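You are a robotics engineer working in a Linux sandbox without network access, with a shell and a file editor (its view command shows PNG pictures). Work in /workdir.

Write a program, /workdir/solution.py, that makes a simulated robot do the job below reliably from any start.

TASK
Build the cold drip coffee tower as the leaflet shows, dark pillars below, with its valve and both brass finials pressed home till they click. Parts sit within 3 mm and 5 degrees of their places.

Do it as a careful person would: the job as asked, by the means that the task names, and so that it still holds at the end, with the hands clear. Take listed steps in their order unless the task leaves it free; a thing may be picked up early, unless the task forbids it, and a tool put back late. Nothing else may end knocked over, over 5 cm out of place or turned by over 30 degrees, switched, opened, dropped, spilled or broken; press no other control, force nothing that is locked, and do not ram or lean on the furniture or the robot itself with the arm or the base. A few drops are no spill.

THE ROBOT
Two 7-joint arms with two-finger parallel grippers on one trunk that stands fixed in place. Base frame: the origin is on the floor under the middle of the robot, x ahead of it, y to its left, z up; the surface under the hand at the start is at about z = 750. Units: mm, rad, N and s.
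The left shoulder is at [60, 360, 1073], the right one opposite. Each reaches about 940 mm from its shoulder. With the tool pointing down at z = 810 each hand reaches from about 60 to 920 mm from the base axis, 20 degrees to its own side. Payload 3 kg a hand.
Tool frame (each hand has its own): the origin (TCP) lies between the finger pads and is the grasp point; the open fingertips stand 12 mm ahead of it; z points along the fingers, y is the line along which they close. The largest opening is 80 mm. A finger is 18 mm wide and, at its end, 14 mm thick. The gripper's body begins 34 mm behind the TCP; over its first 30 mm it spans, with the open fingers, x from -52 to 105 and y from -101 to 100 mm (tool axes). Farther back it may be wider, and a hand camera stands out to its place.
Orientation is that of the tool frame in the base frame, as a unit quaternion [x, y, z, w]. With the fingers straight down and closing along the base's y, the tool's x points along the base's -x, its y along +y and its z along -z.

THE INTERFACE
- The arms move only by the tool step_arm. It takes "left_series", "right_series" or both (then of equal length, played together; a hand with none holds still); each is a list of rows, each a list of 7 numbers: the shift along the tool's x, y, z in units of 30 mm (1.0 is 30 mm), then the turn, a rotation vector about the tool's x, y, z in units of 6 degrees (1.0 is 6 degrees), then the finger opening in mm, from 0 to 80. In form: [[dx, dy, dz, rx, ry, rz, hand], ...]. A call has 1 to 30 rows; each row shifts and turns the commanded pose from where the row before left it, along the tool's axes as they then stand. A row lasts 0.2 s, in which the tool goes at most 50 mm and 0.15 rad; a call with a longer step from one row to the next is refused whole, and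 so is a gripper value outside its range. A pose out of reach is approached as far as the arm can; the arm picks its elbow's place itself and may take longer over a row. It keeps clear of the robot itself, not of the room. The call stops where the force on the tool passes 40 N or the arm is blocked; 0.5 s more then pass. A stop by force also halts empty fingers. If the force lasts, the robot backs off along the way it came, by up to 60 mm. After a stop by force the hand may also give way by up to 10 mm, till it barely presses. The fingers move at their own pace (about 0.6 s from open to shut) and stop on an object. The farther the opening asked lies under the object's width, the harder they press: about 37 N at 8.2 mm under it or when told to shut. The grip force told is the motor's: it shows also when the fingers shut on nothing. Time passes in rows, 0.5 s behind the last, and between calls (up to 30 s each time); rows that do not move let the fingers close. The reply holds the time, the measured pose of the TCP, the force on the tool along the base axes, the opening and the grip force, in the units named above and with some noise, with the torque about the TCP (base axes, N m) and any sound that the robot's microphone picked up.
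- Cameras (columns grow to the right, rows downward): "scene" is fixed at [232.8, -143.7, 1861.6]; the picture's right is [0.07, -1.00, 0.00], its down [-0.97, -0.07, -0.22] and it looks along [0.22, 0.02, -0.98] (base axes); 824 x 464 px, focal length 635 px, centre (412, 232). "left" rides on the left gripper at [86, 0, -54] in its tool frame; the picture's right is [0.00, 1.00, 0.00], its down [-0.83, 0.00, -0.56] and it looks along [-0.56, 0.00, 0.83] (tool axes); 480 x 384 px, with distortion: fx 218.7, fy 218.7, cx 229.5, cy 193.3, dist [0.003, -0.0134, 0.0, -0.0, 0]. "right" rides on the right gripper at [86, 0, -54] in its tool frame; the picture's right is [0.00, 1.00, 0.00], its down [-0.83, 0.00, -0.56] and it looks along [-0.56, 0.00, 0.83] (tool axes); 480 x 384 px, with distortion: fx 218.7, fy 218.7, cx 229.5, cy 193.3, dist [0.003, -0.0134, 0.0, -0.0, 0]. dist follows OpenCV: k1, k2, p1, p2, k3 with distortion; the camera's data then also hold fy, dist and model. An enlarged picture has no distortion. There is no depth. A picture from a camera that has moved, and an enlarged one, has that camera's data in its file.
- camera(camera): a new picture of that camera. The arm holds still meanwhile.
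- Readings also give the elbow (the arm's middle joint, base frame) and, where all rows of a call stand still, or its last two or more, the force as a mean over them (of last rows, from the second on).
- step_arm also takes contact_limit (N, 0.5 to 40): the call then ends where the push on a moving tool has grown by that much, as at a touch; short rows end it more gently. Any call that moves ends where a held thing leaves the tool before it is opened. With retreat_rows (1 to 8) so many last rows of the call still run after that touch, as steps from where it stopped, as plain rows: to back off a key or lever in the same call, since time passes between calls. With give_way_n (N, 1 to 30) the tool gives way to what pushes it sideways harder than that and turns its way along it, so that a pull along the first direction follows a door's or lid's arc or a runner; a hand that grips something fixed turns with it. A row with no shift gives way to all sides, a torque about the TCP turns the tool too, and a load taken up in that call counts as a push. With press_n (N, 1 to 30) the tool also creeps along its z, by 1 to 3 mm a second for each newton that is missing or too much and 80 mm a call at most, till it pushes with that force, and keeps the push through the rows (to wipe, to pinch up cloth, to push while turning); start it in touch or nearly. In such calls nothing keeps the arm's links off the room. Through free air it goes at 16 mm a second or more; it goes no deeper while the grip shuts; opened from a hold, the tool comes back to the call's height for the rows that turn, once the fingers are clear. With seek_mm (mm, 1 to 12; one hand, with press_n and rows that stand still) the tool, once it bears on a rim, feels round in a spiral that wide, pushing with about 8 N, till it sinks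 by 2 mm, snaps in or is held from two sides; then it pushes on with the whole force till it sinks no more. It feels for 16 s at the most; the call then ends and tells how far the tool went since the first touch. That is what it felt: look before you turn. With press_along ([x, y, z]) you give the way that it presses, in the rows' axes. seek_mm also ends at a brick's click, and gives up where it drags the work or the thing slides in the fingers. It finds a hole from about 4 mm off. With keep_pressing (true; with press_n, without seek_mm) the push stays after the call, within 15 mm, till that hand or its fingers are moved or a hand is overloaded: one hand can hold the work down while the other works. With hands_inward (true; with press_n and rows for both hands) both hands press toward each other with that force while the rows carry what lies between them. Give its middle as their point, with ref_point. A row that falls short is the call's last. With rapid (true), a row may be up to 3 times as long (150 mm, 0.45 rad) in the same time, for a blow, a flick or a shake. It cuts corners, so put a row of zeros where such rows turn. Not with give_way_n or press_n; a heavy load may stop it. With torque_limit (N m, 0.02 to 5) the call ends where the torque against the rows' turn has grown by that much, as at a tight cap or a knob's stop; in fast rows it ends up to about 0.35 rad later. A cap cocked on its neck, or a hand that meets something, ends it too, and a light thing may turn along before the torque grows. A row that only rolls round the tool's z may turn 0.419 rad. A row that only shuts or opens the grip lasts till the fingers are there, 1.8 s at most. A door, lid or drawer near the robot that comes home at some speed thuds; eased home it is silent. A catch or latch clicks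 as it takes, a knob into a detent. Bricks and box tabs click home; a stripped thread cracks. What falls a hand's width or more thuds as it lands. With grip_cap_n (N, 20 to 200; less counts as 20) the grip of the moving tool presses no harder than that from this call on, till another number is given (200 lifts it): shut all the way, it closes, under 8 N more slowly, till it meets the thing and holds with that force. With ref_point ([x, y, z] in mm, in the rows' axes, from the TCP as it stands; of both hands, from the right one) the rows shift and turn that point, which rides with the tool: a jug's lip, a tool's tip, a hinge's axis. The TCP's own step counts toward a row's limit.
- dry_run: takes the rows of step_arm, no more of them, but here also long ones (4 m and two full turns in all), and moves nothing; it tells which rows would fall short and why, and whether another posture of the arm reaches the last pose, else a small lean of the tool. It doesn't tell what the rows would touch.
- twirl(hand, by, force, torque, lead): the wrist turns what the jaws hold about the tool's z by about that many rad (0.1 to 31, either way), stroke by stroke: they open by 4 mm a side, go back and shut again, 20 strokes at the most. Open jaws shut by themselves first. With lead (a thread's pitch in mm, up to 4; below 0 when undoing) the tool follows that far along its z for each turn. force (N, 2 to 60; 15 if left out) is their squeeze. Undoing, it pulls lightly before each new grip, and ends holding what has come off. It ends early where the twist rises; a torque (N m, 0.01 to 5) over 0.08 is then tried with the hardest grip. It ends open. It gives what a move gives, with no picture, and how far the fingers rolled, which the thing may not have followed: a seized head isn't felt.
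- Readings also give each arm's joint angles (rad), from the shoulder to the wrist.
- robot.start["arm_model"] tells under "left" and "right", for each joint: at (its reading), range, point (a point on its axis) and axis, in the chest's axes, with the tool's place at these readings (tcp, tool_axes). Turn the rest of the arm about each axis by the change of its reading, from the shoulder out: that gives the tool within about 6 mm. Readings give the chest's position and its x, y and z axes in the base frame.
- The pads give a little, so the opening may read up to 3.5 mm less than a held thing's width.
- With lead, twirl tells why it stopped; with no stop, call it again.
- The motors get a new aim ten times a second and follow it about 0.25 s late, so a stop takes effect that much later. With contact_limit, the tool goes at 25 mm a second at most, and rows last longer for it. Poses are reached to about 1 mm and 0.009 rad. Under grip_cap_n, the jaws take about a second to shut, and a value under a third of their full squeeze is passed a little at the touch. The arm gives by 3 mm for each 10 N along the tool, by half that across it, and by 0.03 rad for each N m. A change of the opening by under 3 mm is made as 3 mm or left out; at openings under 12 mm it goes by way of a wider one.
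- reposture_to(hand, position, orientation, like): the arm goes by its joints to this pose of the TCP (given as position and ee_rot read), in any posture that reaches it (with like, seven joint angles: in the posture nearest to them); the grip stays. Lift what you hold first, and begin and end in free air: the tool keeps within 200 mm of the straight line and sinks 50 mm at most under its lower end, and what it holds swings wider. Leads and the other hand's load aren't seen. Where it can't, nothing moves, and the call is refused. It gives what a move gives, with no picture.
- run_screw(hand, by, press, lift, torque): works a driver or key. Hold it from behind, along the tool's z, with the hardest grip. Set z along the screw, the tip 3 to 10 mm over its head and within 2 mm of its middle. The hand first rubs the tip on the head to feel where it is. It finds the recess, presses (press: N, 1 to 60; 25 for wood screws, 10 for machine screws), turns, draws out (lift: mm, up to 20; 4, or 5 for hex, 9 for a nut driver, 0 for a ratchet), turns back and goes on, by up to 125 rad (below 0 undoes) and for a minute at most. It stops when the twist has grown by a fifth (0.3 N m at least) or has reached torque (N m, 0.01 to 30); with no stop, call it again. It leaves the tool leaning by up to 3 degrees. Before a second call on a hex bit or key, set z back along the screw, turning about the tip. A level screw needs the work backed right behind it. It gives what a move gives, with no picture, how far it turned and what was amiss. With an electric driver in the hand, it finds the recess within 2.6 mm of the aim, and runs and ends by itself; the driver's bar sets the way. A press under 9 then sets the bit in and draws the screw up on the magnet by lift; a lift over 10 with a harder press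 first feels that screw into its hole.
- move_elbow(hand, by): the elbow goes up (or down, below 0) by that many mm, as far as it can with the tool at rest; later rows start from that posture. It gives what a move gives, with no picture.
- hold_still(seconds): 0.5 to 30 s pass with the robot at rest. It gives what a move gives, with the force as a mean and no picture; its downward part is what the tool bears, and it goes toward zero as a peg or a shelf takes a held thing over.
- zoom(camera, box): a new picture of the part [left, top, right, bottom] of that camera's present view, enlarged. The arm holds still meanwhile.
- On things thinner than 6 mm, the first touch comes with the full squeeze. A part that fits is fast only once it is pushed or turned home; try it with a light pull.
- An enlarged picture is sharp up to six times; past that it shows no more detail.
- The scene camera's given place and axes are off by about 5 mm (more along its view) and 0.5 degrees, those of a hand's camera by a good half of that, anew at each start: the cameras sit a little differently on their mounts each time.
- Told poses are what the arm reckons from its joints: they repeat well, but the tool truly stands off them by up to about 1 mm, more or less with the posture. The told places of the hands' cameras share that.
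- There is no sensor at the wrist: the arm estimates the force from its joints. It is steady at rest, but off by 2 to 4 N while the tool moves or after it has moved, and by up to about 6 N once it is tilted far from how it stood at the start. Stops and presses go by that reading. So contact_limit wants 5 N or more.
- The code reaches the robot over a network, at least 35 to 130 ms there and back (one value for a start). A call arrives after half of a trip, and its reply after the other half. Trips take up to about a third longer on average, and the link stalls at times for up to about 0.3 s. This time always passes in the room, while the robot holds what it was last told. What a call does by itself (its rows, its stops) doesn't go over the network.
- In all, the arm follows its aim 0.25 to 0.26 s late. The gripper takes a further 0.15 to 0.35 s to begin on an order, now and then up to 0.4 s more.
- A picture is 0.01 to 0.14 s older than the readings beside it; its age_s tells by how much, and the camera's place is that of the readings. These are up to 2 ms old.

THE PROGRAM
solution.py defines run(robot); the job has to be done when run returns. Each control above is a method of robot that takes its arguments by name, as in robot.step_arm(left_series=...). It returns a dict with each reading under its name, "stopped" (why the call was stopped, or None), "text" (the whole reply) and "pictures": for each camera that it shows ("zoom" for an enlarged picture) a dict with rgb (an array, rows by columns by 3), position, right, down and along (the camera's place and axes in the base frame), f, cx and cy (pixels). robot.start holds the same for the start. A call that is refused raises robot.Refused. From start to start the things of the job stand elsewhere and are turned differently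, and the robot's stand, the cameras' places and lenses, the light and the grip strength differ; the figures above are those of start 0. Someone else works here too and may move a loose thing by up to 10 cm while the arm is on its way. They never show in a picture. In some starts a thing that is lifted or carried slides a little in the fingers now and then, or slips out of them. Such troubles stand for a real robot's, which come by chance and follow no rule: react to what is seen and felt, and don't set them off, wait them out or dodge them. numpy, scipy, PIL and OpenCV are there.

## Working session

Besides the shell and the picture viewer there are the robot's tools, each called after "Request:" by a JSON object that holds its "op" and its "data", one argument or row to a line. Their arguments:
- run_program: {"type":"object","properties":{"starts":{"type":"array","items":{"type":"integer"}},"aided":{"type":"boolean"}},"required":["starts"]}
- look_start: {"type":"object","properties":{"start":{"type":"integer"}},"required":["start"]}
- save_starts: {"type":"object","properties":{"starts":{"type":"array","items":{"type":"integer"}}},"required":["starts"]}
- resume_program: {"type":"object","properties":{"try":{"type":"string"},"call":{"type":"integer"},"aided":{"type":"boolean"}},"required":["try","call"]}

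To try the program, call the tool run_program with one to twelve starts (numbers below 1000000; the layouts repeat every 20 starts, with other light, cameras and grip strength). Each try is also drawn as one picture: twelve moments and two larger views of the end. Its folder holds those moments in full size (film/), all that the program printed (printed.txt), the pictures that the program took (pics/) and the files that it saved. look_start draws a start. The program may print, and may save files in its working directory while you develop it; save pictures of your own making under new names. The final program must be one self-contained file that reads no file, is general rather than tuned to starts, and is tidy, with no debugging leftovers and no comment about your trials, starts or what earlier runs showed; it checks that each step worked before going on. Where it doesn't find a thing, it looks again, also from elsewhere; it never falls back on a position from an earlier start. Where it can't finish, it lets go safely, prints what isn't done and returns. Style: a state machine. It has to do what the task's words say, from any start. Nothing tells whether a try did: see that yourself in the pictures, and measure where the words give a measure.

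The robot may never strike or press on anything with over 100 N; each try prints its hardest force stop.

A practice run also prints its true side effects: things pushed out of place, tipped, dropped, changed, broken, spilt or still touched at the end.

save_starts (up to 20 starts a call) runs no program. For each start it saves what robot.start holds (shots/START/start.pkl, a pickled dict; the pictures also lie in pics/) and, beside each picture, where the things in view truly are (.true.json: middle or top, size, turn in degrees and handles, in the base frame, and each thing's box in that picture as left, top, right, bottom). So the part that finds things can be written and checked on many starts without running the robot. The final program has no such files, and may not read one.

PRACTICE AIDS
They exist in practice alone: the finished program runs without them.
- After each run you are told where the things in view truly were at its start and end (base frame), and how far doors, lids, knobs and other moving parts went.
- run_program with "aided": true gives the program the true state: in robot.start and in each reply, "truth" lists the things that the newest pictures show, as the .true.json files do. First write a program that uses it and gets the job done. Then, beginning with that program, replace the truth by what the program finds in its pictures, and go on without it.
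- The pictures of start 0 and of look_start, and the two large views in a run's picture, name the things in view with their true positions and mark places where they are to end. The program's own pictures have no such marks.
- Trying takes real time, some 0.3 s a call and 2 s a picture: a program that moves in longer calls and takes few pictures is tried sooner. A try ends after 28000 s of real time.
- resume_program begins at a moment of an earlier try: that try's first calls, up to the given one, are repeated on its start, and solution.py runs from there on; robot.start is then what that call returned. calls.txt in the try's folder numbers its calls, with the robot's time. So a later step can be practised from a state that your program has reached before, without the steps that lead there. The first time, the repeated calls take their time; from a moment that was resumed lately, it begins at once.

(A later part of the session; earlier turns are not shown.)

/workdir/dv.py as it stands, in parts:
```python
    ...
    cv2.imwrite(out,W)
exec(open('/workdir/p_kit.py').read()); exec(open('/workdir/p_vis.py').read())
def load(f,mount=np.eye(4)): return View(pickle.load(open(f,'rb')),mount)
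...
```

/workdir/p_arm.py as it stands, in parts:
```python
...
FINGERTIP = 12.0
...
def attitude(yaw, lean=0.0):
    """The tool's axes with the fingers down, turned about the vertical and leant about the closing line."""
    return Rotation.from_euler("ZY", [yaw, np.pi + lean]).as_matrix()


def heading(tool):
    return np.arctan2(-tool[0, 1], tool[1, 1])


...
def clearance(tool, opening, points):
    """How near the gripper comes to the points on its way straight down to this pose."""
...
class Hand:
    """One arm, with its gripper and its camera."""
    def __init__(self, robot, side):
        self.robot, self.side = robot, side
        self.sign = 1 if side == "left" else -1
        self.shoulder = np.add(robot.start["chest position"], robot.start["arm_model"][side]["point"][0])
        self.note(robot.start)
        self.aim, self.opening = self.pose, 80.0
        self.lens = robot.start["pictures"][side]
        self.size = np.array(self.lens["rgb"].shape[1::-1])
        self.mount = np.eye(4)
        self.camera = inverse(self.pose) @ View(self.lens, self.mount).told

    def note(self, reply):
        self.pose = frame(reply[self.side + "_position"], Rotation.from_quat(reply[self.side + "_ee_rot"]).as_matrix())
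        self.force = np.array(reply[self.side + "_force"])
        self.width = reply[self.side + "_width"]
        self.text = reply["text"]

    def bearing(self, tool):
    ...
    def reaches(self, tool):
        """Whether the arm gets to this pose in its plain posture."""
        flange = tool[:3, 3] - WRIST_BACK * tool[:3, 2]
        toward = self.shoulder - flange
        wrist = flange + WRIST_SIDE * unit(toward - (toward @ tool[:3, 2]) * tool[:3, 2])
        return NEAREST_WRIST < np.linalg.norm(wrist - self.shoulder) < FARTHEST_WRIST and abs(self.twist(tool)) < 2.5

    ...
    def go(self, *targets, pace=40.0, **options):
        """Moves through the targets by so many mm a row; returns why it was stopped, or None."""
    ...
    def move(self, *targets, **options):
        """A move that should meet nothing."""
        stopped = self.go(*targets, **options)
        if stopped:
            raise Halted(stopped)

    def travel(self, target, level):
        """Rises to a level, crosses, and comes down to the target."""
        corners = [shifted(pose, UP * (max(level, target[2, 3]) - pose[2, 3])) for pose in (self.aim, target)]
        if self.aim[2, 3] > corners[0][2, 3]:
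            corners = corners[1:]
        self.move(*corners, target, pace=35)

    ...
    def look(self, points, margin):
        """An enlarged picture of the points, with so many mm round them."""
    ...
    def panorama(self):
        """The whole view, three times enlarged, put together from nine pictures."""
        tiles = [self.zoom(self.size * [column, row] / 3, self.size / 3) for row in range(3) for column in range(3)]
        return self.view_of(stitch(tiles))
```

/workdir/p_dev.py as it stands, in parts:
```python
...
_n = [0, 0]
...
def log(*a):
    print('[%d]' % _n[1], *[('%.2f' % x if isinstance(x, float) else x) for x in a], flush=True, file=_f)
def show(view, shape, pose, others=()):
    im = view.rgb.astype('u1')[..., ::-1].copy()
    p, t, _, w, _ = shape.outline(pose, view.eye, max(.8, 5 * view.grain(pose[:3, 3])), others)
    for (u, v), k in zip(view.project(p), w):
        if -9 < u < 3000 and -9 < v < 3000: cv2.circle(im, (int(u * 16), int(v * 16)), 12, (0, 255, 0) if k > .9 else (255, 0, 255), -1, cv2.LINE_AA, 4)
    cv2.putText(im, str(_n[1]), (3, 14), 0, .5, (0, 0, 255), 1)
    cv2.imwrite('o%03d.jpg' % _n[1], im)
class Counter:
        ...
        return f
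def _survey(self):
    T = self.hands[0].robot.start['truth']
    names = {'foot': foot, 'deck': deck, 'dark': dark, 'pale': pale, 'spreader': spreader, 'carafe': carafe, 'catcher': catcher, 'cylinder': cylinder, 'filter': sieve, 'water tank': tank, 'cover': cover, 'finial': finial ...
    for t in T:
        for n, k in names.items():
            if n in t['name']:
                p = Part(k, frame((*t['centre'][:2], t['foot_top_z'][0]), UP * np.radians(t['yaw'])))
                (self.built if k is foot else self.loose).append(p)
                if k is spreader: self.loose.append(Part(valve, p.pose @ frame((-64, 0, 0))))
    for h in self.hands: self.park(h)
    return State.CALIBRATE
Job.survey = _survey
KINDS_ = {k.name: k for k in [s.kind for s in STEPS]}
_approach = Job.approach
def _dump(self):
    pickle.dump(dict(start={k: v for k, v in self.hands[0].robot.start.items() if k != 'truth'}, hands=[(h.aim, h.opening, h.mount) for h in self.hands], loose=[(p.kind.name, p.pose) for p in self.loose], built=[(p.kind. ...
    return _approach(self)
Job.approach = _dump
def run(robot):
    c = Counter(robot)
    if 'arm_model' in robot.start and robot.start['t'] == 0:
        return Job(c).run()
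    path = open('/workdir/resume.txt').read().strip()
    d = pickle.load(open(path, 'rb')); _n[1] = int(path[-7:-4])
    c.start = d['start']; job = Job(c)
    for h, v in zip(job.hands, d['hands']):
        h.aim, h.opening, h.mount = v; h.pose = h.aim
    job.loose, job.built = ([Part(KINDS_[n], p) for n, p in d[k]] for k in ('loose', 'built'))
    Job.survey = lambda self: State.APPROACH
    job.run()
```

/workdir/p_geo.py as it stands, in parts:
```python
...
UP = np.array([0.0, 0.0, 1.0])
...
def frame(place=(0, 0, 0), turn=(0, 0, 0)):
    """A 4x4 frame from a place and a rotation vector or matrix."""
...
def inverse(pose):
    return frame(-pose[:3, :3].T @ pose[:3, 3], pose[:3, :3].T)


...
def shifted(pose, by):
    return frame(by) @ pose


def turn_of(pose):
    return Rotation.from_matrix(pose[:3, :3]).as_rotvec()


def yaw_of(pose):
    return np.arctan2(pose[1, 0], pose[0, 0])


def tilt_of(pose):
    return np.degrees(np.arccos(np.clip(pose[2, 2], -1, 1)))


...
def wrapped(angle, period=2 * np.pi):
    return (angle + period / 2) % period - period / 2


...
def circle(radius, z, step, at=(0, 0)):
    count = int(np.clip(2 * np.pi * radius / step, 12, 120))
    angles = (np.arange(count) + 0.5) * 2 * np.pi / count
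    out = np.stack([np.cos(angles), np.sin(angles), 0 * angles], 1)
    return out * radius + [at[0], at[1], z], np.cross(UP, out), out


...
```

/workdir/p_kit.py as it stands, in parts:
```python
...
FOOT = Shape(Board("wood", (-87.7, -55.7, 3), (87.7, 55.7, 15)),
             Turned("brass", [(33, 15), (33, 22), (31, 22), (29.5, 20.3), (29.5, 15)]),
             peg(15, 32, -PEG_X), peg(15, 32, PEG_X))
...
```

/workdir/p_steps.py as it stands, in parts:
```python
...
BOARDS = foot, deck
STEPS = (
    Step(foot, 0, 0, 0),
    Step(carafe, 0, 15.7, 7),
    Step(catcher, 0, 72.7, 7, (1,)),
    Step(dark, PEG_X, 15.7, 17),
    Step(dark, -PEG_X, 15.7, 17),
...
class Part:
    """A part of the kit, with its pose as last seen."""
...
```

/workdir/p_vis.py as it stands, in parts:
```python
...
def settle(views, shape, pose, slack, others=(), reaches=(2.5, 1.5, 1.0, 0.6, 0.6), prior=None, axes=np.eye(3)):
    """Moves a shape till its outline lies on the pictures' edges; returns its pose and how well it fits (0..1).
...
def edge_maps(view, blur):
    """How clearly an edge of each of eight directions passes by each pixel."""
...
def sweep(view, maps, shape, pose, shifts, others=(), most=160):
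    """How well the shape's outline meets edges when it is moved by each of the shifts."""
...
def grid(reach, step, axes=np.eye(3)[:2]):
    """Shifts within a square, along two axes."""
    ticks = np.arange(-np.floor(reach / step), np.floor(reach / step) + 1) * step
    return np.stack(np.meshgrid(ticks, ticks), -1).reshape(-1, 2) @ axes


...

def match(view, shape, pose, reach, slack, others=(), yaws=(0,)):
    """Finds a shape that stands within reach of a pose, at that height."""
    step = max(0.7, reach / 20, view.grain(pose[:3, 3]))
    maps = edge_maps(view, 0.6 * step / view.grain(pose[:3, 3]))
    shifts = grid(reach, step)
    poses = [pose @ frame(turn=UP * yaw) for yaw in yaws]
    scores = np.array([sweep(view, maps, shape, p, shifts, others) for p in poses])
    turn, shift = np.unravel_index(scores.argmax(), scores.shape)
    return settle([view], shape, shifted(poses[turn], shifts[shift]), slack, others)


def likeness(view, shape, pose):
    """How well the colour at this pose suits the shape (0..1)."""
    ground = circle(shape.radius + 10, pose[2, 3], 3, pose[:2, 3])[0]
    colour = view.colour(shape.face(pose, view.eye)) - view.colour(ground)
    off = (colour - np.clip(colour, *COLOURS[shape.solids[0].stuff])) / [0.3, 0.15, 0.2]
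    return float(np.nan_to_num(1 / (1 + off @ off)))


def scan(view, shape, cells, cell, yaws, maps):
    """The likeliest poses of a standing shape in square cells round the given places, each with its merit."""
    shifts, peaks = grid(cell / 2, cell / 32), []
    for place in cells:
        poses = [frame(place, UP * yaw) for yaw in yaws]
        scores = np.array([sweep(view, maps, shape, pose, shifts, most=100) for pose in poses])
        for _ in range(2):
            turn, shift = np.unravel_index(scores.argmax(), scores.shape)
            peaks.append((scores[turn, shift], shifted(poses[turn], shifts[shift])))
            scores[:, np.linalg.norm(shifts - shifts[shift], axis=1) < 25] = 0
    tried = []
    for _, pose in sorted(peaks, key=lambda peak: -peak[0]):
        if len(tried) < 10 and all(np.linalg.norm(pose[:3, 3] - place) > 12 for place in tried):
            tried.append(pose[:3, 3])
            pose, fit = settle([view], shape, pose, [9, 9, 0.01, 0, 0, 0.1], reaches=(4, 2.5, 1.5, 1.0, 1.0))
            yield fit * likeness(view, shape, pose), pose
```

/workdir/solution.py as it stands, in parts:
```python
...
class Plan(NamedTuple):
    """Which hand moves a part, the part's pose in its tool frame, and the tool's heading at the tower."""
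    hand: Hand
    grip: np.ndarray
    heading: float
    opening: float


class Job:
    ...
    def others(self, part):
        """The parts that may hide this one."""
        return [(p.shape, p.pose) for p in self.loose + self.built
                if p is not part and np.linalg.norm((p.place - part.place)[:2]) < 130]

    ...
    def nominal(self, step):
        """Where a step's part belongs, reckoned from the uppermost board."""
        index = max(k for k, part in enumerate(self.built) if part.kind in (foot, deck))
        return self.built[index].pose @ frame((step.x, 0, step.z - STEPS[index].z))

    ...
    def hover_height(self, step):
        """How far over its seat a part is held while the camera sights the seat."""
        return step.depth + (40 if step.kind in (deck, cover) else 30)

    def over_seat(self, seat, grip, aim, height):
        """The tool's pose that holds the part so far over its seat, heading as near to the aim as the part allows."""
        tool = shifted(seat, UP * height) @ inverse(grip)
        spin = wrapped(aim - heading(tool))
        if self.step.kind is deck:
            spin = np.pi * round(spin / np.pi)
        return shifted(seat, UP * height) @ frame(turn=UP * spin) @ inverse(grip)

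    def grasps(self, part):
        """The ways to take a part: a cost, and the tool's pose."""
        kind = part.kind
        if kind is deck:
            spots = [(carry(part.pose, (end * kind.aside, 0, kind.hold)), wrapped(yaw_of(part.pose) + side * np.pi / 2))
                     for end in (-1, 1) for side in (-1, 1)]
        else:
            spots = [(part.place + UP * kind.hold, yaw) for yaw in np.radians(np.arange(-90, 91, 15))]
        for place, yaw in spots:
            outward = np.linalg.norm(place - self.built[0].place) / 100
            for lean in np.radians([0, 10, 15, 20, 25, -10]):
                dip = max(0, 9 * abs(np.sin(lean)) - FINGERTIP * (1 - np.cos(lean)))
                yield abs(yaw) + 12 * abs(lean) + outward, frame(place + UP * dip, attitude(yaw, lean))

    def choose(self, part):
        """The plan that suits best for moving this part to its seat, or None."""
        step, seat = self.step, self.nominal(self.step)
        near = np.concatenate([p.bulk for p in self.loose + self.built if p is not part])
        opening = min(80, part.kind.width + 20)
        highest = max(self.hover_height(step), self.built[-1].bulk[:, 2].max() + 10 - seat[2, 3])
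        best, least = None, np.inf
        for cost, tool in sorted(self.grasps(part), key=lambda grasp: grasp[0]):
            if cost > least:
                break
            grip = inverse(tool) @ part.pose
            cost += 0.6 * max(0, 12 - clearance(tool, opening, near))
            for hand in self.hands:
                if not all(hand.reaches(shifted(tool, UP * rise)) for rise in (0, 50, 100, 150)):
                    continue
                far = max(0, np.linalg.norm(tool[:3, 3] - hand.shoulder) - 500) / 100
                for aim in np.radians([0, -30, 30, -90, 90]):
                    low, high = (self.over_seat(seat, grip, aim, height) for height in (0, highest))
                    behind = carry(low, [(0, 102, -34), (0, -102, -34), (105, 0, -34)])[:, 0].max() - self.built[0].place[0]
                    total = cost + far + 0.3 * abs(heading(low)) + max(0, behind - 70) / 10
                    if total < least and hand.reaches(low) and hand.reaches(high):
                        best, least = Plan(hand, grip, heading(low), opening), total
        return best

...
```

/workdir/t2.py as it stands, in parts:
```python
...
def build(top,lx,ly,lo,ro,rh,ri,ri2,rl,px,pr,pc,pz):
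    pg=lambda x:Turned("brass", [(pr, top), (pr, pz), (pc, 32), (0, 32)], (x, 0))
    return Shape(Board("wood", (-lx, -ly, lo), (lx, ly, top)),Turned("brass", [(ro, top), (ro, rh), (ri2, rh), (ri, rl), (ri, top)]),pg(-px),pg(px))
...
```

```bash
cd /workdir && python - <<'E'
s=open('p_vis.py').read()
s=s.replace('''            pose, fit = settle([view], shape, pose, [9, 9, 0.01, 0, 0, 0.1], reaches=(4, 2.5, 1.5, 1.0, 1.0))
            yield fit * likeness(view, shape, pose), pose
''','''            found, fit = settle([view], shape, pose, [9, 9, 2, 0, 0, 0.1], reaches=(4, 2.5, 1.5, 1.0, 1.0))
            yield fit * likeness(view, shape, found), shifted(found, UP * (pose[2, 3] - found[2, 3]))
''')
open('p_vis.py','w').write(s)
s=open('p_arm.py').read()
s=s.replace('''        self.text = reply["text"]
''','''        self.clicked = self.clicked or any("click" in line for line in reply["text"].split("\\n") if "heard" in line)
''').replace('''        self.note(robot.start)
''','''        self.clicked = False
        self.note(robot.start)
''')
open('p_arm.py','w').write(s)
E
cat > p_job.py <<'E'


# --------------------------------------------------------------------------
# The job
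# --------------------------------------------------------------------------

TABLE = 750.0
WORKPLACES = np.array([(500.0, 270.0, TABLE), (500.0, -270.0, TABLE)])
STANDING = np.array([9, 9, 0.7, 0.003, 0.003, 0.1])
ANYHOW = np.array([9, 9, 5, 0.08, 0.08, 0.1])
GUIDED = np.array([2, 2, 0.1, 0.003, 0.003, 0.001])
HELD = np.array([0.5, 0.3, 0.7, 0.01, 0.03, 0.01])
SLID = np.array([3, 0.3, 5, 0.1, 0.2, 0.03])
GOOD_FIT, LIKELY, SURE = 0.55, 0.6, 0.7
MOST_SETBACKS = 7


class State(Enum):
    SURVEY = auto()
    CALIBRATE = auto()
    PLAN = auto()
    APPROACH = auto()
    GRASP = auto()
    CARRY = auto()
    SIGHT = auto()
    INSERT = auto()
    PRESS = auto()
    RELEASE = auto()
    CHECK = auto()
    RECOVER = auto()
    GIVE_UP = auto()
    FINISH = auto()
    DONE = auto()


class Plan(NamedTuple):
    """Which hand moves a part, the part's pose in its tool frame, and the tool's heading at the tower."""
    hand: Hand
    grip: np.ndarray
    heading: float
    opening: float


class Job:
    """The state machine. Each state is the method of that name, and returns the next state."""

    def __init__(self, robot):
        self.robot = robot
        self.hands = Hand(robot, "left"), Hand(robot, "right")
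        self.hand = self.hands[0]
        self.loose, self.built = [], []
        self.part = self.chosen = self.grip = self.seat = self.taken_at = self.lost_at = None
        self.calibrated = False
        self.setbacks = 0

    def run(self):
        state = State.SURVEY
        while state is not State.DONE:
            try:
                state = getattr(self, state.name.lower())()
            except (Halted, self.robot.Refused) as trouble:
                after = {State.GIVE_UP: State.FINISH, State.FINISH: State.DONE}
                state = after.get(state) or self.setback(f"a move was stopped ({trouble})", State.RECOVER)

    def setback(self, what, then):
        print(f"Step {len(self.built) + 1}: {what}.")
        log('SETBACK', what)  #DEV
        self.setbacks += 1
        return then if self.setbacks <= MOST_SETBACKS else State.GIVE_UP

    @property
    def step(self):
        return STEPS[len(self.built)]

    @property
    def board(self):
        """The uppermost board of the tower."""
        return [part for part in self.built if part.kind in BOARDS][-1]

    def others(self, part):
        """The parts that may hide this one."""
        return [(p.shape, p.pose) for p in self.loose + self.built
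                if p is not part and np.linalg.norm((p.place - part.place)[:2]) < 130]

    def top(self):
        return max(part.bulk[:, 2].max() for part in self.loose + self.built if part is not self.part) + 3

    def nominal(self, step):
        """Where a step's part belongs, reckoned from the uppermost board."""
        return self.board.pose @ frame((step.x, 0, step.z - STEPS[self.built.index(self.board)].z))

    def holding(self):
        return self.grip is not None and abs(self.hand.width - self.part.kind.width + 1.5) < 4

    def park(self, hand):
        rest = frame((410, hand.sign * 470, 1150), attitude(0))
        if np.linalg.norm(hand.pose[:3, 3] - rest[:3, 3]) > 20:
            hand.travel(rest, 1000)

    def use(self, hand):
        """Gets the other hand out of this one's way."""
        for other in self.hands:
            if other is not hand:
                self.hand = other
                self.park(other)
        self.hand = hand

    # Finding the parts

    def stations(self):
        """Rounds of places to look from, each with its hand, the spot that it looks at and how far round it."""
        spots = [] if self.lost_at is None else [[(self.lost_at, 160)]]
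        spots.append([(spot, 330) for spot in WORKPLACES])
        for back, yaw, height in ((170, 0, 1080), (60, 0, 1110), (170, 35, 1080), (170, -35, 1080)):
            for together in spots:
                yield [self.station(spot, back, np.radians(yaw), height) + (spot, reach) for spot, reach in together]

    def station(self, spot, back, yaw, height):
        tool = frame((max(250, spot[0] - back * np.cos(yaw)), spot[1] - back * np.sin(yaw), height), attitude(yaw))
        return self.hands[int(tool[1, 3] < 0)], tool

    def sightings(self, view, kinds, spot, reach):
        """What may be parts of these kinds round a spot, each with its merit."""
        grain = view.grain(spot)
        maps = {cell: edge_maps(view, cell / 50 / grain) for cell in (80, 160)}
        for kind in kinds:
            cell, yaws = (160, np.radians(np.arange(0, 180, 5))) if kind in BOARDS else (80, [0])
            cells = [c for c in grid(reach, cell) + [*spot[:2], TABLE + kind.rest] if 210 < c[0] < 850]
            for merit, pose in scan(view, kind.shape, cells, cell, yaws, maps[cell]):
                yield merit, Part(kind, pose)

    def sort_out(self, sightings, wanted, least):
        """The best sightings that don't stand in one another's place, no more of a kind than are wanted."""
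        found, wanted = [], list(wanted)
        for merit, part in sorted(sightings, key=lambda sighting: -sighting[0]):
            if merit > least and part.kind in wanted and not any(map(part.clashes, found + self.loose + self.built)):
                found.append(part)
                wanted.remove(part.kind)
                log('  found', part.kind.name, merit, part.place)  #DEV
        return found

    # Planning a move

    def hover_height(self):
        """How far over its seat a part is held while the camera sights the seat."""
        return self.step.depth + (40 if self.step.kind in (deck, cover) else 30)

    def over_seat(self, seat, grip, aim, height):
        """The tool's pose that holds the part so far over its seat, heading as near to the aim as the part allows."""
        tool = shifted(seat, UP * height) @ inverse(grip)
        spin = wrapped(aim - heading(tool))
        if self.step.kind is deck:
            spin = np.pi * round(spin / np.pi)
        return shifted(seat, UP * height) @ frame(turn=UP * spin) @ inverse(grip)

    def grasps(self, part):
        """The ways to take a part: a cost, and the tool's pose."""
        kind = part.kind
        if kind is deck:
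            spots = [((end * kind.aside, 0, kind.hold), side * np.pi / 2) for end in (-1, 1) for side in (-1, 1)]
        else:
            spots = [(UP * kind.hold, yaw - yaw_of(part.pose)) for yaw in np.radians(np.arange(-90, 91, 15))]
        for place, yaw in spots:
            for lean in np.radians([0, 10, 15, 20, 25, -10]):
                dip = max(0, 9 * abs(np.sin(lean)) - FINGERTIP * (1 - np.cos(lean)))
                tool = part.pose @ frame(place + UP * dip, attitude(yaw, lean))
                outward = np.linalg.norm(tool[:3, 3] - self.built[0].place) / 100
                yield abs(heading(tool)) + 12 * abs(lean) + outward, tool

    def choose(self, part):
        """The plan that suits best for moving this part to its seat, or None."""
        seat = self.nominal(self.step)
        near = np.concatenate([p.bulk for p in self.loose + self.built if p is not part])
        opening = min(80, part.kind.width + 20)
        highest = max(self.hover_height(), self.built[-1].bulk[:, 2].max() + 20 - seat[2, 3])
        best, least = None, np.inf
        for cost, tool in sorted(self.grasps(part), key=lambda grasp: grasp[0]):
            if cost > least:
                break
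            grip = inverse(tool) @ part.pose
            cost += 0.6 * max(0, 12 - clearance(tool, opening, near))
            for hand in self.hands:
                if not all(hand.reaches(shifted(tool, UP * rise)) for rise in (0, 50, 100, 150)):
                    continue
                far = max(0, np.linalg.norm(tool[:3, 3] - hand.shoulder) - 500) / 100
                for aim in np.radians([0, -30, 30, -90, 90]):
                    low, high = (self.over_seat(seat, grip, aim, height) for height in (0, highest))
                    corners = carry(low, [(0, 102, -34), (0, -102, -34), (105, 0, -34)])
                    behind = corners[:, 0].max() - self.built[0].place[0]
                    total = cost + far + 0.3 * abs(heading(low)) + max(0, behind - 70) / 10
                    if total < least and hand.reaches(low) and hand.reaches(high):
                        best, least = Plan(hand, grip, heading(low), opening), total
        return best

    # Looking at the work

    def lose(self, part, what):
        """Forgets where a part was, so that it is looked for again."""
        self.lost_at, self.grip = np.array([*part.place[:2], TABLE]), None
        self.loose = [p for p in self.loose if p is not part]
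        self.hand.go(shifted(self.hand.aim, UP * 30), pace=8, contact_limit=10)
        self.hand.opening = 80.0
        return self.setback(what, State.SURVEY)

    def sight_held(self):
        """Sees how the part sits in the fingers; tells whether it was seen."""
        hand, part = self.hand, self.part
        part.pose, axes = hand.pose @ self.grip, hand.pose[:3, :3]
        view = hand.look(part.bulk, 10)
        pose, fit = settle([view], part.shape, part.pose, HELD, axes=axes)
        if fit < 0.72:
            for turn in np.radians(np.arange(-16, 17, 4)):
                start = hand.pose @ frame(turn=(0, turn, 0)) @ self.grip
                start = locate(view, part.shape, start, grid(8, 0.7, axes.T[::2]) + 4 * axes[:, 2], 0.7)
                slid, better = settle([view], part.shape, start, SLID, axes=axes, prior=part.pose)
                if better > fit + 0.05:
                    pose, fit = slid, better
        log('held', fit, (pose[:3, 3] - part.place) @ axes, np.degrees(turn_of(pose @ inverse(part.pose))) @ axes, hand.width); show(view, part.shape, pose)  #DEV
        if fit > GOOD_FIT:
            part.pose, self.grip = pose, inverse(hand.pose) @ pose
        return fit > GOOD_FIT

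    def sight_tower(self):
        """Sees where the tower stands now; returns how far it had moved, or None if it isn't seen."""
        board, hand = self.board, self.hand
        others = self.others(board) + [(self.part.shape, hand.pose @ self.grip)]
        view = hand.look(board.bulk, 8)
        pose, fit = match(view, board.shape, board.pose, 6, STANDING, others)
        if fit < GOOD_FIT:
            hand.move(shifted(hand.aim, UP * 80), pace=20)
            others[-1] = self.part.shape, hand.pose @ self.grip
            view = hand.look(board.bulk, 110)
            pose, fit = match(view, board.shape, board.pose, 110, STANDING, yaws=np.radians(np.arange(-45, 46, 5)))
        log('board', fit, pose[:3, 3] - board.place, np.degrees(yaw_of(pose) - yaw_of(board.pose))); show(view, board.shape, pose, others)  #DEV
        if fit < GOOD_FIT:
            return None
        moved, distance = pose @ inverse(board.pose), np.linalg.norm(pose[:3, 3] - board.place)
        for part in self.built:
            part.pose = moved @ part.pose
        return distance

    def sight_seat(self):
        """The seat of the held part, from the parts that guide it."""
        step, seat, spots = self.step, self.nominal(self.step), []
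        for guide in (self.built[index] for index in step.guides):
            bulk, others = guide.bulk, self.others(guide) + [(self.part.shape, self.hand.pose @ self.grip)]
            view = self.hand.look(bulk[bulk[:, 2] > seat[2, 3] - 20], 6)
            pose, fit = settle([view], guide.shape, guide.pose, GUIDED, others, reaches=(1.5, 1.0, 0.6, 0.6))
            log('guide', fit, pose[:3, 3] - guide.place, pose[:3, 3] - self.nominal(STEPS[self.built.index(guide)])[:3, 3]); show(view, guide.shape, pose, others)  #DEV
            if fit > GOOD_FIT:
                guide.pose = pose
            spots.append(carry(guide.pose, UP * (seat[2, 3] + step.depth - guide.place[2])))
        if spots:
            seat[:2, 3] = np.mean(spots, 0)[:2]
        if step.kind is deck:
            way = spots[0] - spots[1]
            seat = frame(seat[:3, 3], UP * np.arctan2(way[1], way[0]))
        return seat

    def off_seat(self):
        """Where the held part is, reckoned from its seat."""
        return (self.hand.pose @ self.grip)[:3, 3] - self.seat[:3, 3]

    # States

    def survey(self):
        wanted = [step.kind for step in STEPS[len(self.built):]]
        for part in self.loose:
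            wanted.remove(part.kind)
        sightings = []
        for count, together in enumerate(self.stations()):
            for hand, tool, spot, reach in together:
                if hand.reaches(tool):
                    self.use(hand)
                    hand.travel(tool, tool[2, 3])
                    sightings += self.sightings(hand.panorama(), set(wanted), spot, reach)
            found = self.sort_out(sightings, wanted, SURE if count < 2 else LIKELY)
            if len(found) == len(wanted):
                break
        self.built += [part for part in found if part.kind is foot]
        self.loose += [part for part in found if part.kind is not foot]
        self.lost_at = None
        if not self.built or all(part.kind is not self.step.kind for part in self.loose):
            print(f"The {self.step.kind.name} is not to be found.")
            return State.GIVE_UP
        return State.PLAN if self.calibrated else State.CALIBRATE

    def calibrate(self):
        base = self.built[0]
        for hand in self.hands[::-1]:
            self.use(hand)
            views = []
            for yaw, lean, away in ((0, 0, 270), (-60, 0, 190), (-60, 20, 190), (0, 20, 190), (50, 0, 190), (0, -15, 210)):
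                turn = frame(turn=attitude(hand.sign * np.radians(yaw), np.radians(lean)))
                camera = turn @ hand.camera
                tool = shifted(turn, base.place + UP * 15 - away * camera[:3, 2] - camera[:3, 3])
                if not hand.reaches(tool):
                    continue
                hand.travel(tool, 0 if views else 1000)
                views.append(hand.look(base.bulk, 12))
                pose, fit = match(views[-1], FOOT, base.pose, 15, ANYHOW, yaws=np.radians([-3, 0, 3]))
                log('  view', fit, pose[:3, 3] - base.place)  #DEV
                if fit < GOOD_FIT:
                    return self.lose(self.built.pop(), "the foot is not where it was")
                base.pose = frame((*pose[:2, 3], TABLE), UP * yaw_of(pose))
            if views:
                base.pose, hand.mount = calibrate(views, FOOT, base.pose, hand.mount)
            log(hand.side, len(views), base.place, hand.mount[:3, 3], np.degrees(turn_of(hand.mount)))  #DEV
        self.calibrated = True
        return State.PLAN

    def plan(self):
        if len(self.built) == len(STEPS):
            return State.FINISH
        parts = [part for part in self.loose if part.kind is self.step.kind]
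        if not parts:
            return State.SURVEY
        for self.part in sorted(parts, key=lambda part: 0.3 * part.place[1] - part.place[0] - 2 * part.place[2]):
            self.chosen = self.choose(self.part)
            if self.chosen:
                log('==', self.part.kind.name, self.chosen.hand.side, np.degrees(heading(self.part.pose @ inverse(self.chosen.grip))), 180 - tilt_of(self.chosen.grip), np.degrees(self.chosen.heading))  #DEV
                return State.APPROACH
        print(f"The {self.step.kind.name} is out of reach.")
        return State.GIVE_UP

    def approach(self):
        self.use(self.chosen.hand)
        hand, part, others = self.hand, self.part, self.others(self.part)
        hand.opening = self.chosen.opening
        hand.travel(shifted(part.pose @ inverse(self.chosen.grip), UP * 70), self.top() + 35)
        views = [hand.look(part.bulk, 20)]
        pose, fit = match(views[0], part.shape, part.pose, 20, STANDING, others, np.radians([-3, 0, 3]))
        log('hover', fit, pose[:3, 3] - part.place); show(views[0], part.shape, pose, others)  #DEV
        if fit < GOOD_FIT - 0.1:
            return self.lose(part, f"the {part.kind.name} is not where it was")
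        hand.move(shifted(pose @ inverse(self.chosen.grip), UP * 25), pace=8, contact_limit=10)
        views.append(hand.look(carry(pose, part.shape.bulk), 8))
        standing, fit = settle(views, part.shape, pose, STANDING, others)
        anyhow, better = settle(views, part.shape, pose, ANYHOW, others, reaches=(4, 2.5, 1.5, 1.0, 0.6, 0.6))
        log('both', fit, standing[:3, 3] - pose[:3, 3], better, anyhow[:3, 3] - pose[:3, 3], tilt_of(anyhow))  #DEV
        if max(fit, better) < GOOD_FIT:
            return self.lose(part, f"the {part.kind.name} is not where it was")
        part.pose = anyhow if better > fit + 0.1 else standing
        return State.GRASP

    def grasp(self):
        hand, part = self.hand, self.part
        tool = part.pose @ inverse(self.chosen.grip)
        if hand.go(tool, pace=4, contact_limit=8):
            log('touch', hand.pose[:3, 3] - tool[:3, 3])  #DEV
            if hand.pose[2, 3] > tool[2, 3] + 4:
                hand.move(shifted(hand.aim, UP * 30), pace=8)
                return self.setback(f"the fingers met something by the {part.kind.name}", State.PLAN)
            hand.move(shifted(hand.aim, UP * 1.5))
        view = hand.look(part.bulk, 6)
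        pose, fit = settle([view], part.shape, part.pose, STANDING, self.others(part))
        log('low', fit, pose[:3, 3] - part.place, 'err', (inverse(hand.pose) @ pose @ inverse(self.chosen.grip))[:3, 3]); show(view, part.shape, pose)  #DEV
        if fit < GOOD_FIT - 0.1:
            return self.lose(part, f"the {part.kind.name} is not between the fingers")
        part.pose = pose
        hand.grip(part.kind.width - 10)
        self.grip, self.taken_at = inverse(hand.pose) @ part.pose, hand.pose
        self.grip[1, 3] = self.chosen.grip[1, 3]
        log('width', hand.width, part.kind.width, hand.force)  #DEV
        if not self.holding():
            hand.grip(self.chosen.opening)
            return self.lose(part, f"the fingers missed the {part.kind.name}")
        self.loose.remove(part)
        return State.CARRY

    def carry(self):
        hand = self.hand
        hand.move(shifted(hand.aim, UP * 25), pace=8)
        if not self.holding():
            return State.RECOVER
        hover = self.over_seat(self.nominal(self.step), self.grip, self.chosen.heading, self.hover_height())
        hand.travel(hover, self.top() + 17 + self.step.kind.hold)
        return State.SIGHT

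    def sight(self):
        if not self.holding():
            return State.RECOVER
        if not self.sight_held():
            return self.setback(f"the {self.part.kind.name} is not clearly seen in the fingers", State.CARRY)
        moved = self.sight_tower()
        if moved is None or moved > 8:
            return self.setback("the tower is not where it was", State.CARRY)
        self.seat = self.sight_seat()
        return State.INSERT

    def insert(self):
        """Lowers the part; where it lands on the rim of its seat, tries a little to each side in turn."""
        hand, step = self.hand, self.step
        seated, bias = self.over_seat(self.seat, self.grip, heading(hand.aim), 0), np.zeros(3)
        for height, pace in ((9, 8), (5, 3), (2.5, 3)):
            hand.move(shifted(seated, UP * (step.depth + height) + bias), pace=pace)
            bias += 0.7 * (UP * (step.depth + height) - self.off_seat())
        for aside in (np.zeros(3), *circle(1.3, 0, 9)[0][::2], *circle(2.5, 0, 9)[0][1::2]):
            if aside.any():
                hand.move(shifted(hand.aim, UP * 4), shifted(seated, UP * (step.depth + 2.5) + bias + aside), pace=3)
            stopped = hand.go(shifted(seated, UP * (step.depth - 5) + bias + aside), pace=1.2, contact_limit=7)
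            log(' rim', aside[:2], self.off_seat(), hand.force, 'STOP' if stopped else '')  #DEV
            if not self.holding():
                return State.RECOVER
            if self.off_seat()[2] < step.depth - 3:
                break
        else:
            return self.setback(f"the {step.kind.name} does not enter its seat", State.CARRY)
        for height, pace in ((min(3, step.depth - 5), 2.5), (-3, 1.0)):
            stopped = stopped or hand.go(shifted(seated, UP * height + bias + aside), pace=pace, contact_limit=7)
            log(' at', height, self.off_seat(), hand.force, 'STOP' if stopped else '')  #DEV
        if not self.holding():
            return State.RECOVER
        return State.PRESS if step.clicks or self.off_seat()[2] > 2.2 else State.RELEASE

    def press(self):
        hand, step = self.hand, self.step
        hand.clicked = False
        hand.press(28 if step.clicks else 10)
        log(' pressed', self.off_seat(), hand.force, hand.clicked)  #DEV
        hand.go(shifted(hand.aim, UP * 1), pace=2)
        log(' eased', self.off_seat(), hand.force)  #DEV
        if not hand.clicked and self.off_seat()[2] > 2.5:
            return self.setback(f"the {step.kind.name} does not go home", State.CARRY)
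        return State.RELEASE

    def release(self):
        hand = self.hand
        self.grip = None
        hand.grip(self.part.kind.width + 12)
        hand.move(shifted(hand.aim, UP * 20), pace=6)
        return State.CHECK

    def check(self):
        hand, part = self.hand, self.part
        hand.move(shifted(hand.aim, UP * 25), pace=15)
        part.pose = self.seat
        view = hand.look(part.bulk, 8)
        pose, fit = settle([view], part.shape, self.seat, [1.5, 1.5, 2, 0.03, 0.03, 0.02], self.others(part))
        off = pose[:3, 3] - self.seat[:3, 3]
        log('check', fit, off, tilt_of(pose)); show(view, part.shape, pose, self.others(part))  #DEV
        if fit < GOOD_FIT:
            return self.lose(part, f"the {part.kind.name} is not in its seat")
        if np.abs(off).max() > 2.5 or tilt_of(pose) > 4:
            part.pose = pose
            self.loose.append(part)
            return self.setback(f"the {part.kind.name} sits askew", State.PLAN)
        part.pose = frame((*pose[:2, 3], self.seat[2, 3]), UP * yaw_of(pose))
        self.built.append(part)
        self.part, self.setbacks = None, 0
        return State.PLAN

    def recover(self):
        hand = self.hand
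        if self.grip is None:
            hand.go(shifted(hand.aim, UP * 30), pace=8, contact_limit=10)
            return State.PLAN if self.calibrated else State.SURVEY
        hand.grip(hand.opening)
        if self.holding():
            return State.CARRY
        self.part.pose = hand.pose @ self.grip
        return self.lose(self.part, f"the {self.part.kind.name} slipped out of the fingers")

    def give_up(self):
        hand = self.hand
        if self.holding():
            hand.travel(shifted(self.taken_at, UP * 30), self.top() + 17 + self.part.kind.hold)
            hand.go(self.taken_at, pace=2, contact_limit=7)
            hand.grip(self.chosen.opening)
            hand.move(shifted(hand.aim, UP * 45), pace=8)
        return State.FINISH

    def finish(self):
        left = [step.kind.name for step in STEPS[len(self.built):]]
        print("Not done: " + ", ".join(left) + "." if left else "The tower is built.")
        for hand in self.hands:
            self.park(hand)
        return State.DONE


def run(robot):
    Job(robot).run()
E
python - <<'E'
s=open('/workdir/p_vis.py').read()
a=s.index('def match('); b=s.index('def likeness(')
s=s[:a]+'''def locate(view, shape, pose, shifts, step, others=(), yaws=(0,)):
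    """The pose, among these shifts and turns, whose outline meets the most edges."""
    maps = edge_maps(view, 0.6 * step / view.grain(pose[:3, 3]))
    poses = [pose @ frame(turn=UP * yaw) for yaw in yaws]
    scores = np.array([sweep(view, maps, shape, p, shifts, others) for p in poses])
    turn, shift = np.unravel_index(scores.argmax(), scores.shape)
    return shifted(poses[turn], shifts[shift])


def match(view, shape, pose, reach, slack, others=(), yaws=(0,)):
    """Finds a shape that stands within reach of a pose, at that height; returns its pose and its fit."""
    step = max(0.7, reach / 25, view.grain(pose[:3, 3]))
    return settle([view], shape, locate(view, shape, pose, grid(reach, step), step, others, yaws), slack, others)


'''+s[b:]
open('/workdir/p_vis.py','w').write(s)
s=open('/workdir/p_steps.py').read()
s+='''
    def clashes(self, other):
        """Whether one of the two stands within the other, seen from above."""
        gaps = [np.linalg.norm(a.bulk[:, :2] - b.place[:2], axis=1).min() for a, b in ((self, other), (other, self))]
        return min(gaps) < 8 or np.linalg.norm((self.place - other.place)[:2]) < 25
'''
open('/workdir/p_steps.py','w').write(s)
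E
cat > build.sh <<'E'
#!/bin/sh
# ./build.sh [dev]
cd /workdir
if [ "$1" = dev ]; then cat p_geo.py p_kit.py p_steps.py p_vis.py p_arm.py p_job.py p_dev.py > solution.py
else cat p_geo.py p_kit.py p_steps.py p_vis.py p_arm.py p_job.py | grep -v '#DEV' > solution.py; fi
python -c "import solution"
E
python - <<'E'
s=open('/workdir/p_dev.py').read()
a=s.index('def _survey')
s=s[:a]+'''KINDS_ = {k.name: k for k in [s.kind for s in STEPS]}
_plan = Job.plan
def _dump(self):
    pickle.dump(dict(start={k: v for k, v in self.hands[0].robot.start.items() if k != 'truth'}, hands=[(h.aim, h.opening, h.mount) for h in self.hands], loose=[(p.kind.name, p.pose) for p in self.loose], built=[(p.kind.name, p.pose) for p in self.built]), open('st%03d.pkl' % _n[1], 'wb'))
    return _plan(self)
Job.plan = _dump
_pan = Hand.panorama
def _panorama(self):
    v = _pan(self); cv2.imwrite('pan%03d.jpg' % _n[1], v.rgb[::-1, ::-1, ::-1]); return v
Hand.panorama = _panorama
def resumed(robot):
    c = Counter(robot)
    path = open('/workdir/resume.txt').read().strip()
    d = pickle.load(open(path, 'rb')); _n[1] = int(path[-7:-4])
    c.start = d['start']; job = Job(c)
    for h, v in zip(job.hands, d['hands']):
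        h.aim, h.opening, h.mount = v; h.pose = h.aim
    job.loose, job.built = ([Part(KINDS_[n], p) for n, p in d[k]] for k in ('loose', 'built'))
    job.calibrated = True
    def once():
        del job.survey
        return State.PLAN
    job.survey = once
    return job
def run(robot):
    if 'arm_model' in robot.start and robot.start['t'] == 0:
        return Job(Counter(robot)).run()
    resumed(robot).run()
'''
open('/workdir/p_dev.py','w').write(s)
E
./build.sh dev
```

```text
(no output)
```

Request:
{"op": "run_program", "data": {
  "starts": [0,3]
}}

```text
start 0: the program ran to its end; ended at 844 s after 594 calls; force stops 0; side effects: none; picture: runs/020_start0/film.png
truly, at the start (base frame, mm): drip tower foot middle [611.0, -44.0, 766.0], turned -96.0 degrees; tower deck middle [561.0, 345.0, 766.0], turned -91.0 degrees; tower deck middle [477.0, 346.0, 766.0], turned -91.0 degrees; long dark pillar middle [563.0, 228.0, 812.0], turned -91.0 degrees; long dark pillar middle [562.0, 165.0, 812.0], turned -91.0 degrees; short pale pillar middle [497.0, 230.0, 802.0], turned -91.0 degrees; short pale pillar middle [496.0, 166.0, 802.0], turned -91.0 degrees; white drip spreader middle [422.0, 171.0, 762.0], turned -91.0 degrees; glass carafe middle [539.0, -288.0, 786.0], turned -92.0 degrees; black drip catcher middle [435.0, -284.0, 762.0], turned -92.0 degrees; glass brew cylinder middle [535.0, -388.0, 782.0], turned -92.0 degrees; steel coffee filter middle [431.0, -384.0, 778.0], turned -92.0 degrees; glass water tank middle [531.0, -492.0, 785.0], turned -92.0 degrees; wooden tank cover middle [427.0, -488.0, 765.0], turned -92.0 degrees; brass finial middle [412.0, 397.0, 767.0], turned -91.0 degrees; brass finial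 middle [411.0, 335.0, 767.0], turned -91.0 degrees
truly, at the end (base frame, mm): drip tower foot middle [611.0, -44.0, 766.0], turned -96.0 degrees; tower deck middle [611.0, -44.0, 863.0], turned -95.0 degrees; tower deck middle [612.0, -45.0, 945.0], turned -96.0 degrees; long dark pillar middle [605.0, -106.0, 824.0], turned -94.0 degrees; long dark pillar middle [617.0, 17.0, 824.0], turned -64.0 degrees; short pale pillar middle [605.0, -106.0, 916.0], turned -89.0 degrees; short pale pillar middle [617.0, 17.0, 916.0], turned -123.0 degrees; white drip spreader middle [612.0, -43.0, 920.0], turned -133.0 degrees; glass carafe middle [611.0, -44.0, 798.0], turned -95.0 degrees; black drip catcher middle [611.0, -43.0, 831.0], turned -119.0 degrees; glass brew cylinder middle [612.0, -44.0, 882.0], turned -96.0 degrees; steel coffee filter middle [612.0, -43.0, 894.0], turned -96.0 degrees; glass water tank middle [612.0, -45.0, 967.0], turned -90.0 degrees; wooden tank cover middle [611.0, -45.0, 1002.0], turned -100.0 degrees; brass finial middle [605.0, -106.0, 963.0], turned -91.0 degrees; brass finial middle [617.0, 17.0, 963.0], turned -122.0 degrees
[ WARN:0@10.027] global loadsave.cpp:1063 imwrite_ Unsupported depth image for selected encoder is fallbacked to CV_8U.
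Step 17: the tank cover sits askew.
Step 17: the tank cover sits askew.
Step 17: the tank cover sits askew.
Step 17: the tank cover sits askew.
Step 17: the tank cover sits askew.
Step 17: the tank cover sits askew.
Step 17: the tank cover sits askew.
Step 17: the tank cover sits askew.
Not done: tank cover.

start 3: the program ran to its end; ended at 891 s after 705 calls; force stops 0; side effects: none; picture: runs/020_start3/film.png
truly, at the start (base frame, mm): drip tower foot middle [500.0, -45.0, 766.0], turned -90.0 degrees; tower deck middle [456.0, 304.0, 766.0], turned -89.0 degrees; tower deck middle [372.0, 303.0, 766.0], turned -89.0 degrees; long dark pillar middle [461.0, 188.0, 812.0], turned -89.0 degrees; long dark pillar middle [462.0, 124.0, 812.0], turned -89.0 degrees; short pale pillar middle [395.0, 188.0, 802.0], turned -89.0 degrees; short pale pillar middle [396.0, 124.0, 802.0], turned -89.0 degrees; white drip spreader middle [322.0, 127.0, 762.0], turned -89.0 degrees; glass carafe middle [440.0, -236.0, 786.0], turned -92.0 degrees; black drip catcher middle [336.0, -232.0, 762.0], turned -92.0 degrees; glass brew cylinder middle [436.0, -336.0, 782.0], turned -92.0 degrees; steel coffee filter middle [332.0, -332.0, 778.0], turned -92.0 degrees; glass water tank middle [433.0, -440.0, 785.0], turned -92.0 degrees; wooden tank cover middle [329.0, -436.0, 765.0], turned -92.0 degrees; brass finial middle [305.0, 353.0, 767.0], turned -89.0 degrees; brass finial middle [306.0, 291.0, 767.0], turned -89.0 degrees
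truly, at the end (base frame, mm): drip tower foot middle [500.0, -45.0, 766.0], turned -90.0 degrees; tower deck middle [500.0, -45.0, 863.0], turned -90.0 degrees; tower deck middle [500.0, -45.0, 945.0], turned -90.0 degrees; long dark pillar middle [500.0, -107.0, 824.0], turned -90.0 degrees; long dark pillar middle [500.0, 17.0, 824.0], turned -119.0 degrees; short pale pillar middle [500.0, -107.0, 916.0], turned -91.0 degrees; short pale pillar middle [500.0, 16.0, 916.0], turned -119.0 degrees; white drip spreader middle [500.0, -46.0, 920.0], turned -132.0 degrees; glass carafe middle [500.0, -44.0, 798.0], turned -92.0 degrees; black drip catcher middle [499.0, -44.0, 831.0], turned -119.0 degrees; glass brew cylinder middle [500.0, -46.0, 882.0], turned -89.0 degrees; steel coffee filter middle [500.0, -46.0, 894.0], turned -96.0 degrees; glass water tank middle [500.0, -46.0, 967.0], turned -95.0 degrees; wooden tank cover middle [500.0, -46.0, 1002.0], turned -102.0 degrees; brass finial middle [500.0, -107.0, 963.0], turned -81.0 degrees; brass finial middle [500.0, 16.0, 963.0], turned -134.0 degrees
[ WARN:0@10.509] global loadsave.cpp:1063 imwrite_ Unsupported depth image for selected encoder is fallbacked to CV_8U.
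Step 6: a move was stopped (stopped in row 5 (left hand): the held thing left the tool; the commanded pose is now the measured one).
Step 6: the deck slipped out of the fingers.
Step 14: a move was stopped (stopped in row 5 (right hand): the held thing left the tool; the commanded pose is now the measured one).
Step 14: the finial slipped out of the fingers.
Step 14: the fingers missed the finial.
Step 17: the tank cover sits askew.
Step 17: the tank cover sits askew.
Step 17: the tank cover sits askew.
Step 17: the tank cover sits askew.
Step 17: the tank cover sits askew.
Step 17: the tank cover sits askew.
Step 17: the tank cover sits askew.
Step 17: the tank cover sits askew.
Not done: tank cover.
```

```bash
cd /workdir; ls -d runs/020*; grep -c . runs/020_*/log.txt; grep -E "SETBACK|TEXT|==" runs/020_start0/log.txt | cut -c1-160
```

```text
runs/020_start0
runs/020_start3
runs/020_start0/log.txt:345
runs/020_start3/log.txt:371
[69] == carafe right 0.00 0.00 -0.00
[91] == drip catcher right 30.00 0.00 -0.00
[113] == dark pillar left -30.00 0.00 -0.00
[135] == dark pillar left 0.00 0.00 -0.00
[156] == deck left -0.88 0.00 -5.78
[179] == brew cylinder right -0.00 0.00 -0.00
[201] == coffee filter right -0.00 0.00 0.00
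[223] == drip spreader left 45.00 0.00 -0.00
[246] == pale pillar left 30.00 0.00 -0.00
[268] == pale pillar left 0.00 0.00 -0.00
[290] == deck left -0.92 0.00 -5.78
[313] == finial left 30.00 0.00 0.00
[332]    TEXT heard: snap
[337] == finial left -0.00 0.00 0.00
[356]    TEXT heard: snap
[361] == water tank right -0.00 0.00 0.00
[383] == valve left 0.00 0.00 -0.00
[403]    TEXT heard: snap
[408] == tank cover right -0.00 0.00 -0.00
[432] SETBACK the tank cover sits askew
[432] == tank cover right 0.00 0.00 -0.00
[455] SETBACK the tank cover sits askew
[455] == tank cover right -0.00 0.00 0.00
[478] SETBACK the tank cover sits askew
[478] == tank cover right -0.00 0.00 0.00
[501] SETBACK the tank cover sits askew
[501] == tank cover right -0.00 0.00 0.00
[524] SETBACK the tank cover sits askew
[524] == tank cover right -0.00 0.00 0.00
[547] SETBACK the tank cover sits askew
[547] == tank cover right -0.00 0.00 0.00
[570] SETBACK the tank cover sits askew
[570] == tank cover right -0.00 0.00 0.00
[593] SETBACK the tank cover sits askew
```

```bash
cd /workdir; awk '/== finial/{c++} c>=2' runs/020_start0/log.txt | grep -vE "hover|both|low|width" | head -50 | cut -c1-150
```

```text
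[337] == finial left -0.00 0.00 0.00
[347] held 0.91 [-0.33 -0.14  0.07] [ 0.22  0.48 -0.  ] 19.90
[348] board 0.95 [-0.24 -0.56 -0.28] -0.26
[349] guide 0.98 [-0.2   0.49  0.  ] [-0.23 -0.35  0.07]
[353]  rim [0. 0.] [-0.04  0.2   9.62] [-0.1  0.  -0.2] 
[354]  at 3 [0.26 0.2  3.52] [-0.7  0.3 -0.2] 
[355]  at -3 [0.71 0.06 0.62] [0.1 0.6 4.9] 
[356]    TEXT heard: snap
[356]  pressed [ 2.21 -1.21 -5.47] [ 0.8  2.5 27.2] False
[357]  eased [ 2.36 -0.81 -5.47] [-0.1  3.  25.9]
[361] check 0.93 [ 0.43  0.17 -0.41] 0.10
[361] == water tank right -0.00 0.00 0.00
[372] held 0.94 [ 0.13 -0.63 -0.16] [-0.12 -0.05  0.  ] 61.90
[373] board 0.85 [-1.26 -1.34 -0.93] 0.69
[377]  rim [0. 0.] [ 0.3  -0.2   8.86] [2.  0.4 1. ] 
[378]  at 3 [0.2  0.1  3.06] [ 0.5 -0.1  1.3] 
[379]  at -3 [ 0.6   0.   -0.04] [1.8 1.1 3. ] STOP
[383] check 0.95 [ 0.4   0.13 -0.64] 0.19
[383] == valve left 0.00 0.00 -0.00
[394] held 0.93 [-0.53  0.44  0.64] [ 0.01 -0.92  0.  ] 15.00
[395] board 0.88 [0.83 1.13 0.77] -0.40
[396] guide 0.97 [ 0.15 -0.11 -0.03] [ 0.55  0.02 -0.03]
[400]  rim [0. 0.] [ 0.15 -0.31  9.97] [0.7 0.9 1.9] 
[401]  at 3 [ 0.15 -0.41  5.37] [0.6 0.7 4.6] 
[402]  at -3 [ 0.5  -0.41  3.56] [ 0.6  1.3 10.9] 
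[403]    TEXT heard: snap
[403]  pressed [ 1.68 -0.83 -0.54] [-0.2  1.6 27.6] False
[404]  eased [ 1.48 -0.83 -0.54] [-0.2  1.4 26.1]
[408] check 0.97 [ 0.33 -0.59 -1.19] 0.36
[408] == tank cover right -0.00 0.00 -0.00
[419] held 0.77 [-0.1   0.09  0.17] [-0.02 -0.71 -0.  ] 27.20
[420] board 0.90 [-0.17 -1.13 -0.91] 0.38
[421] guide 0.97 [-0.02 -0.35 -0.06] [ 0.52 -0.33 -0.1 ]
[422] guide 0.98 [-1.1   0.25 -0.  ] [-0.22 -0.3  -0.  ]
[426]  rim [0. 0.] [ 0.97  0.4  28.  ] [1.6 0.9 1.8] 
[427]  at 3 [ 0.07 -0.    2.7 ] [1.8 0.2 3.3] 
[428]  at -3 [ 0.52  0.1  -2.7 ] [ 0.  -0.1  3.6] 
[432] check 0.81 [ 0.38  0.13 -3.29] 0.93
[432] SETBACK the tank cover sits askew
[432] == tank cover right 0.00 0.00 -0.00
[442] held 0.77 [-0.57 -0.01  0.04] [-0.12 -0.02 -0.  ] 27.20
[443] board 0.91 [-0.15 -0.15 -0.32] 0.02
[444] guide 0.98 [ 0.19 -0.02 -0.02] [ 0.71 -0.34 -0.12]
[445] guide 0.98 [ 0.05 -0.18 -0.  ] [-0.17 -0.49 -0.  ]
[449]  rim [0. 0.] [-0.15 -0.41 28.48] [2.9 2.4 1.2] 
[450]  at 3 [ 0.05 -0.71  2.98] [ 1.  -1.1  1.8] 
[451]  at -3 [ 0.2  -0.61 -2.12] [ 0.3 -0.2  2.4] 
[455] check 0.89 [ 0.48 -0.28 -3.42] 0.43
[455] SETBACK the tank cover sits askew
[455] == tank cover right -0.00 0.00 0.00
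```

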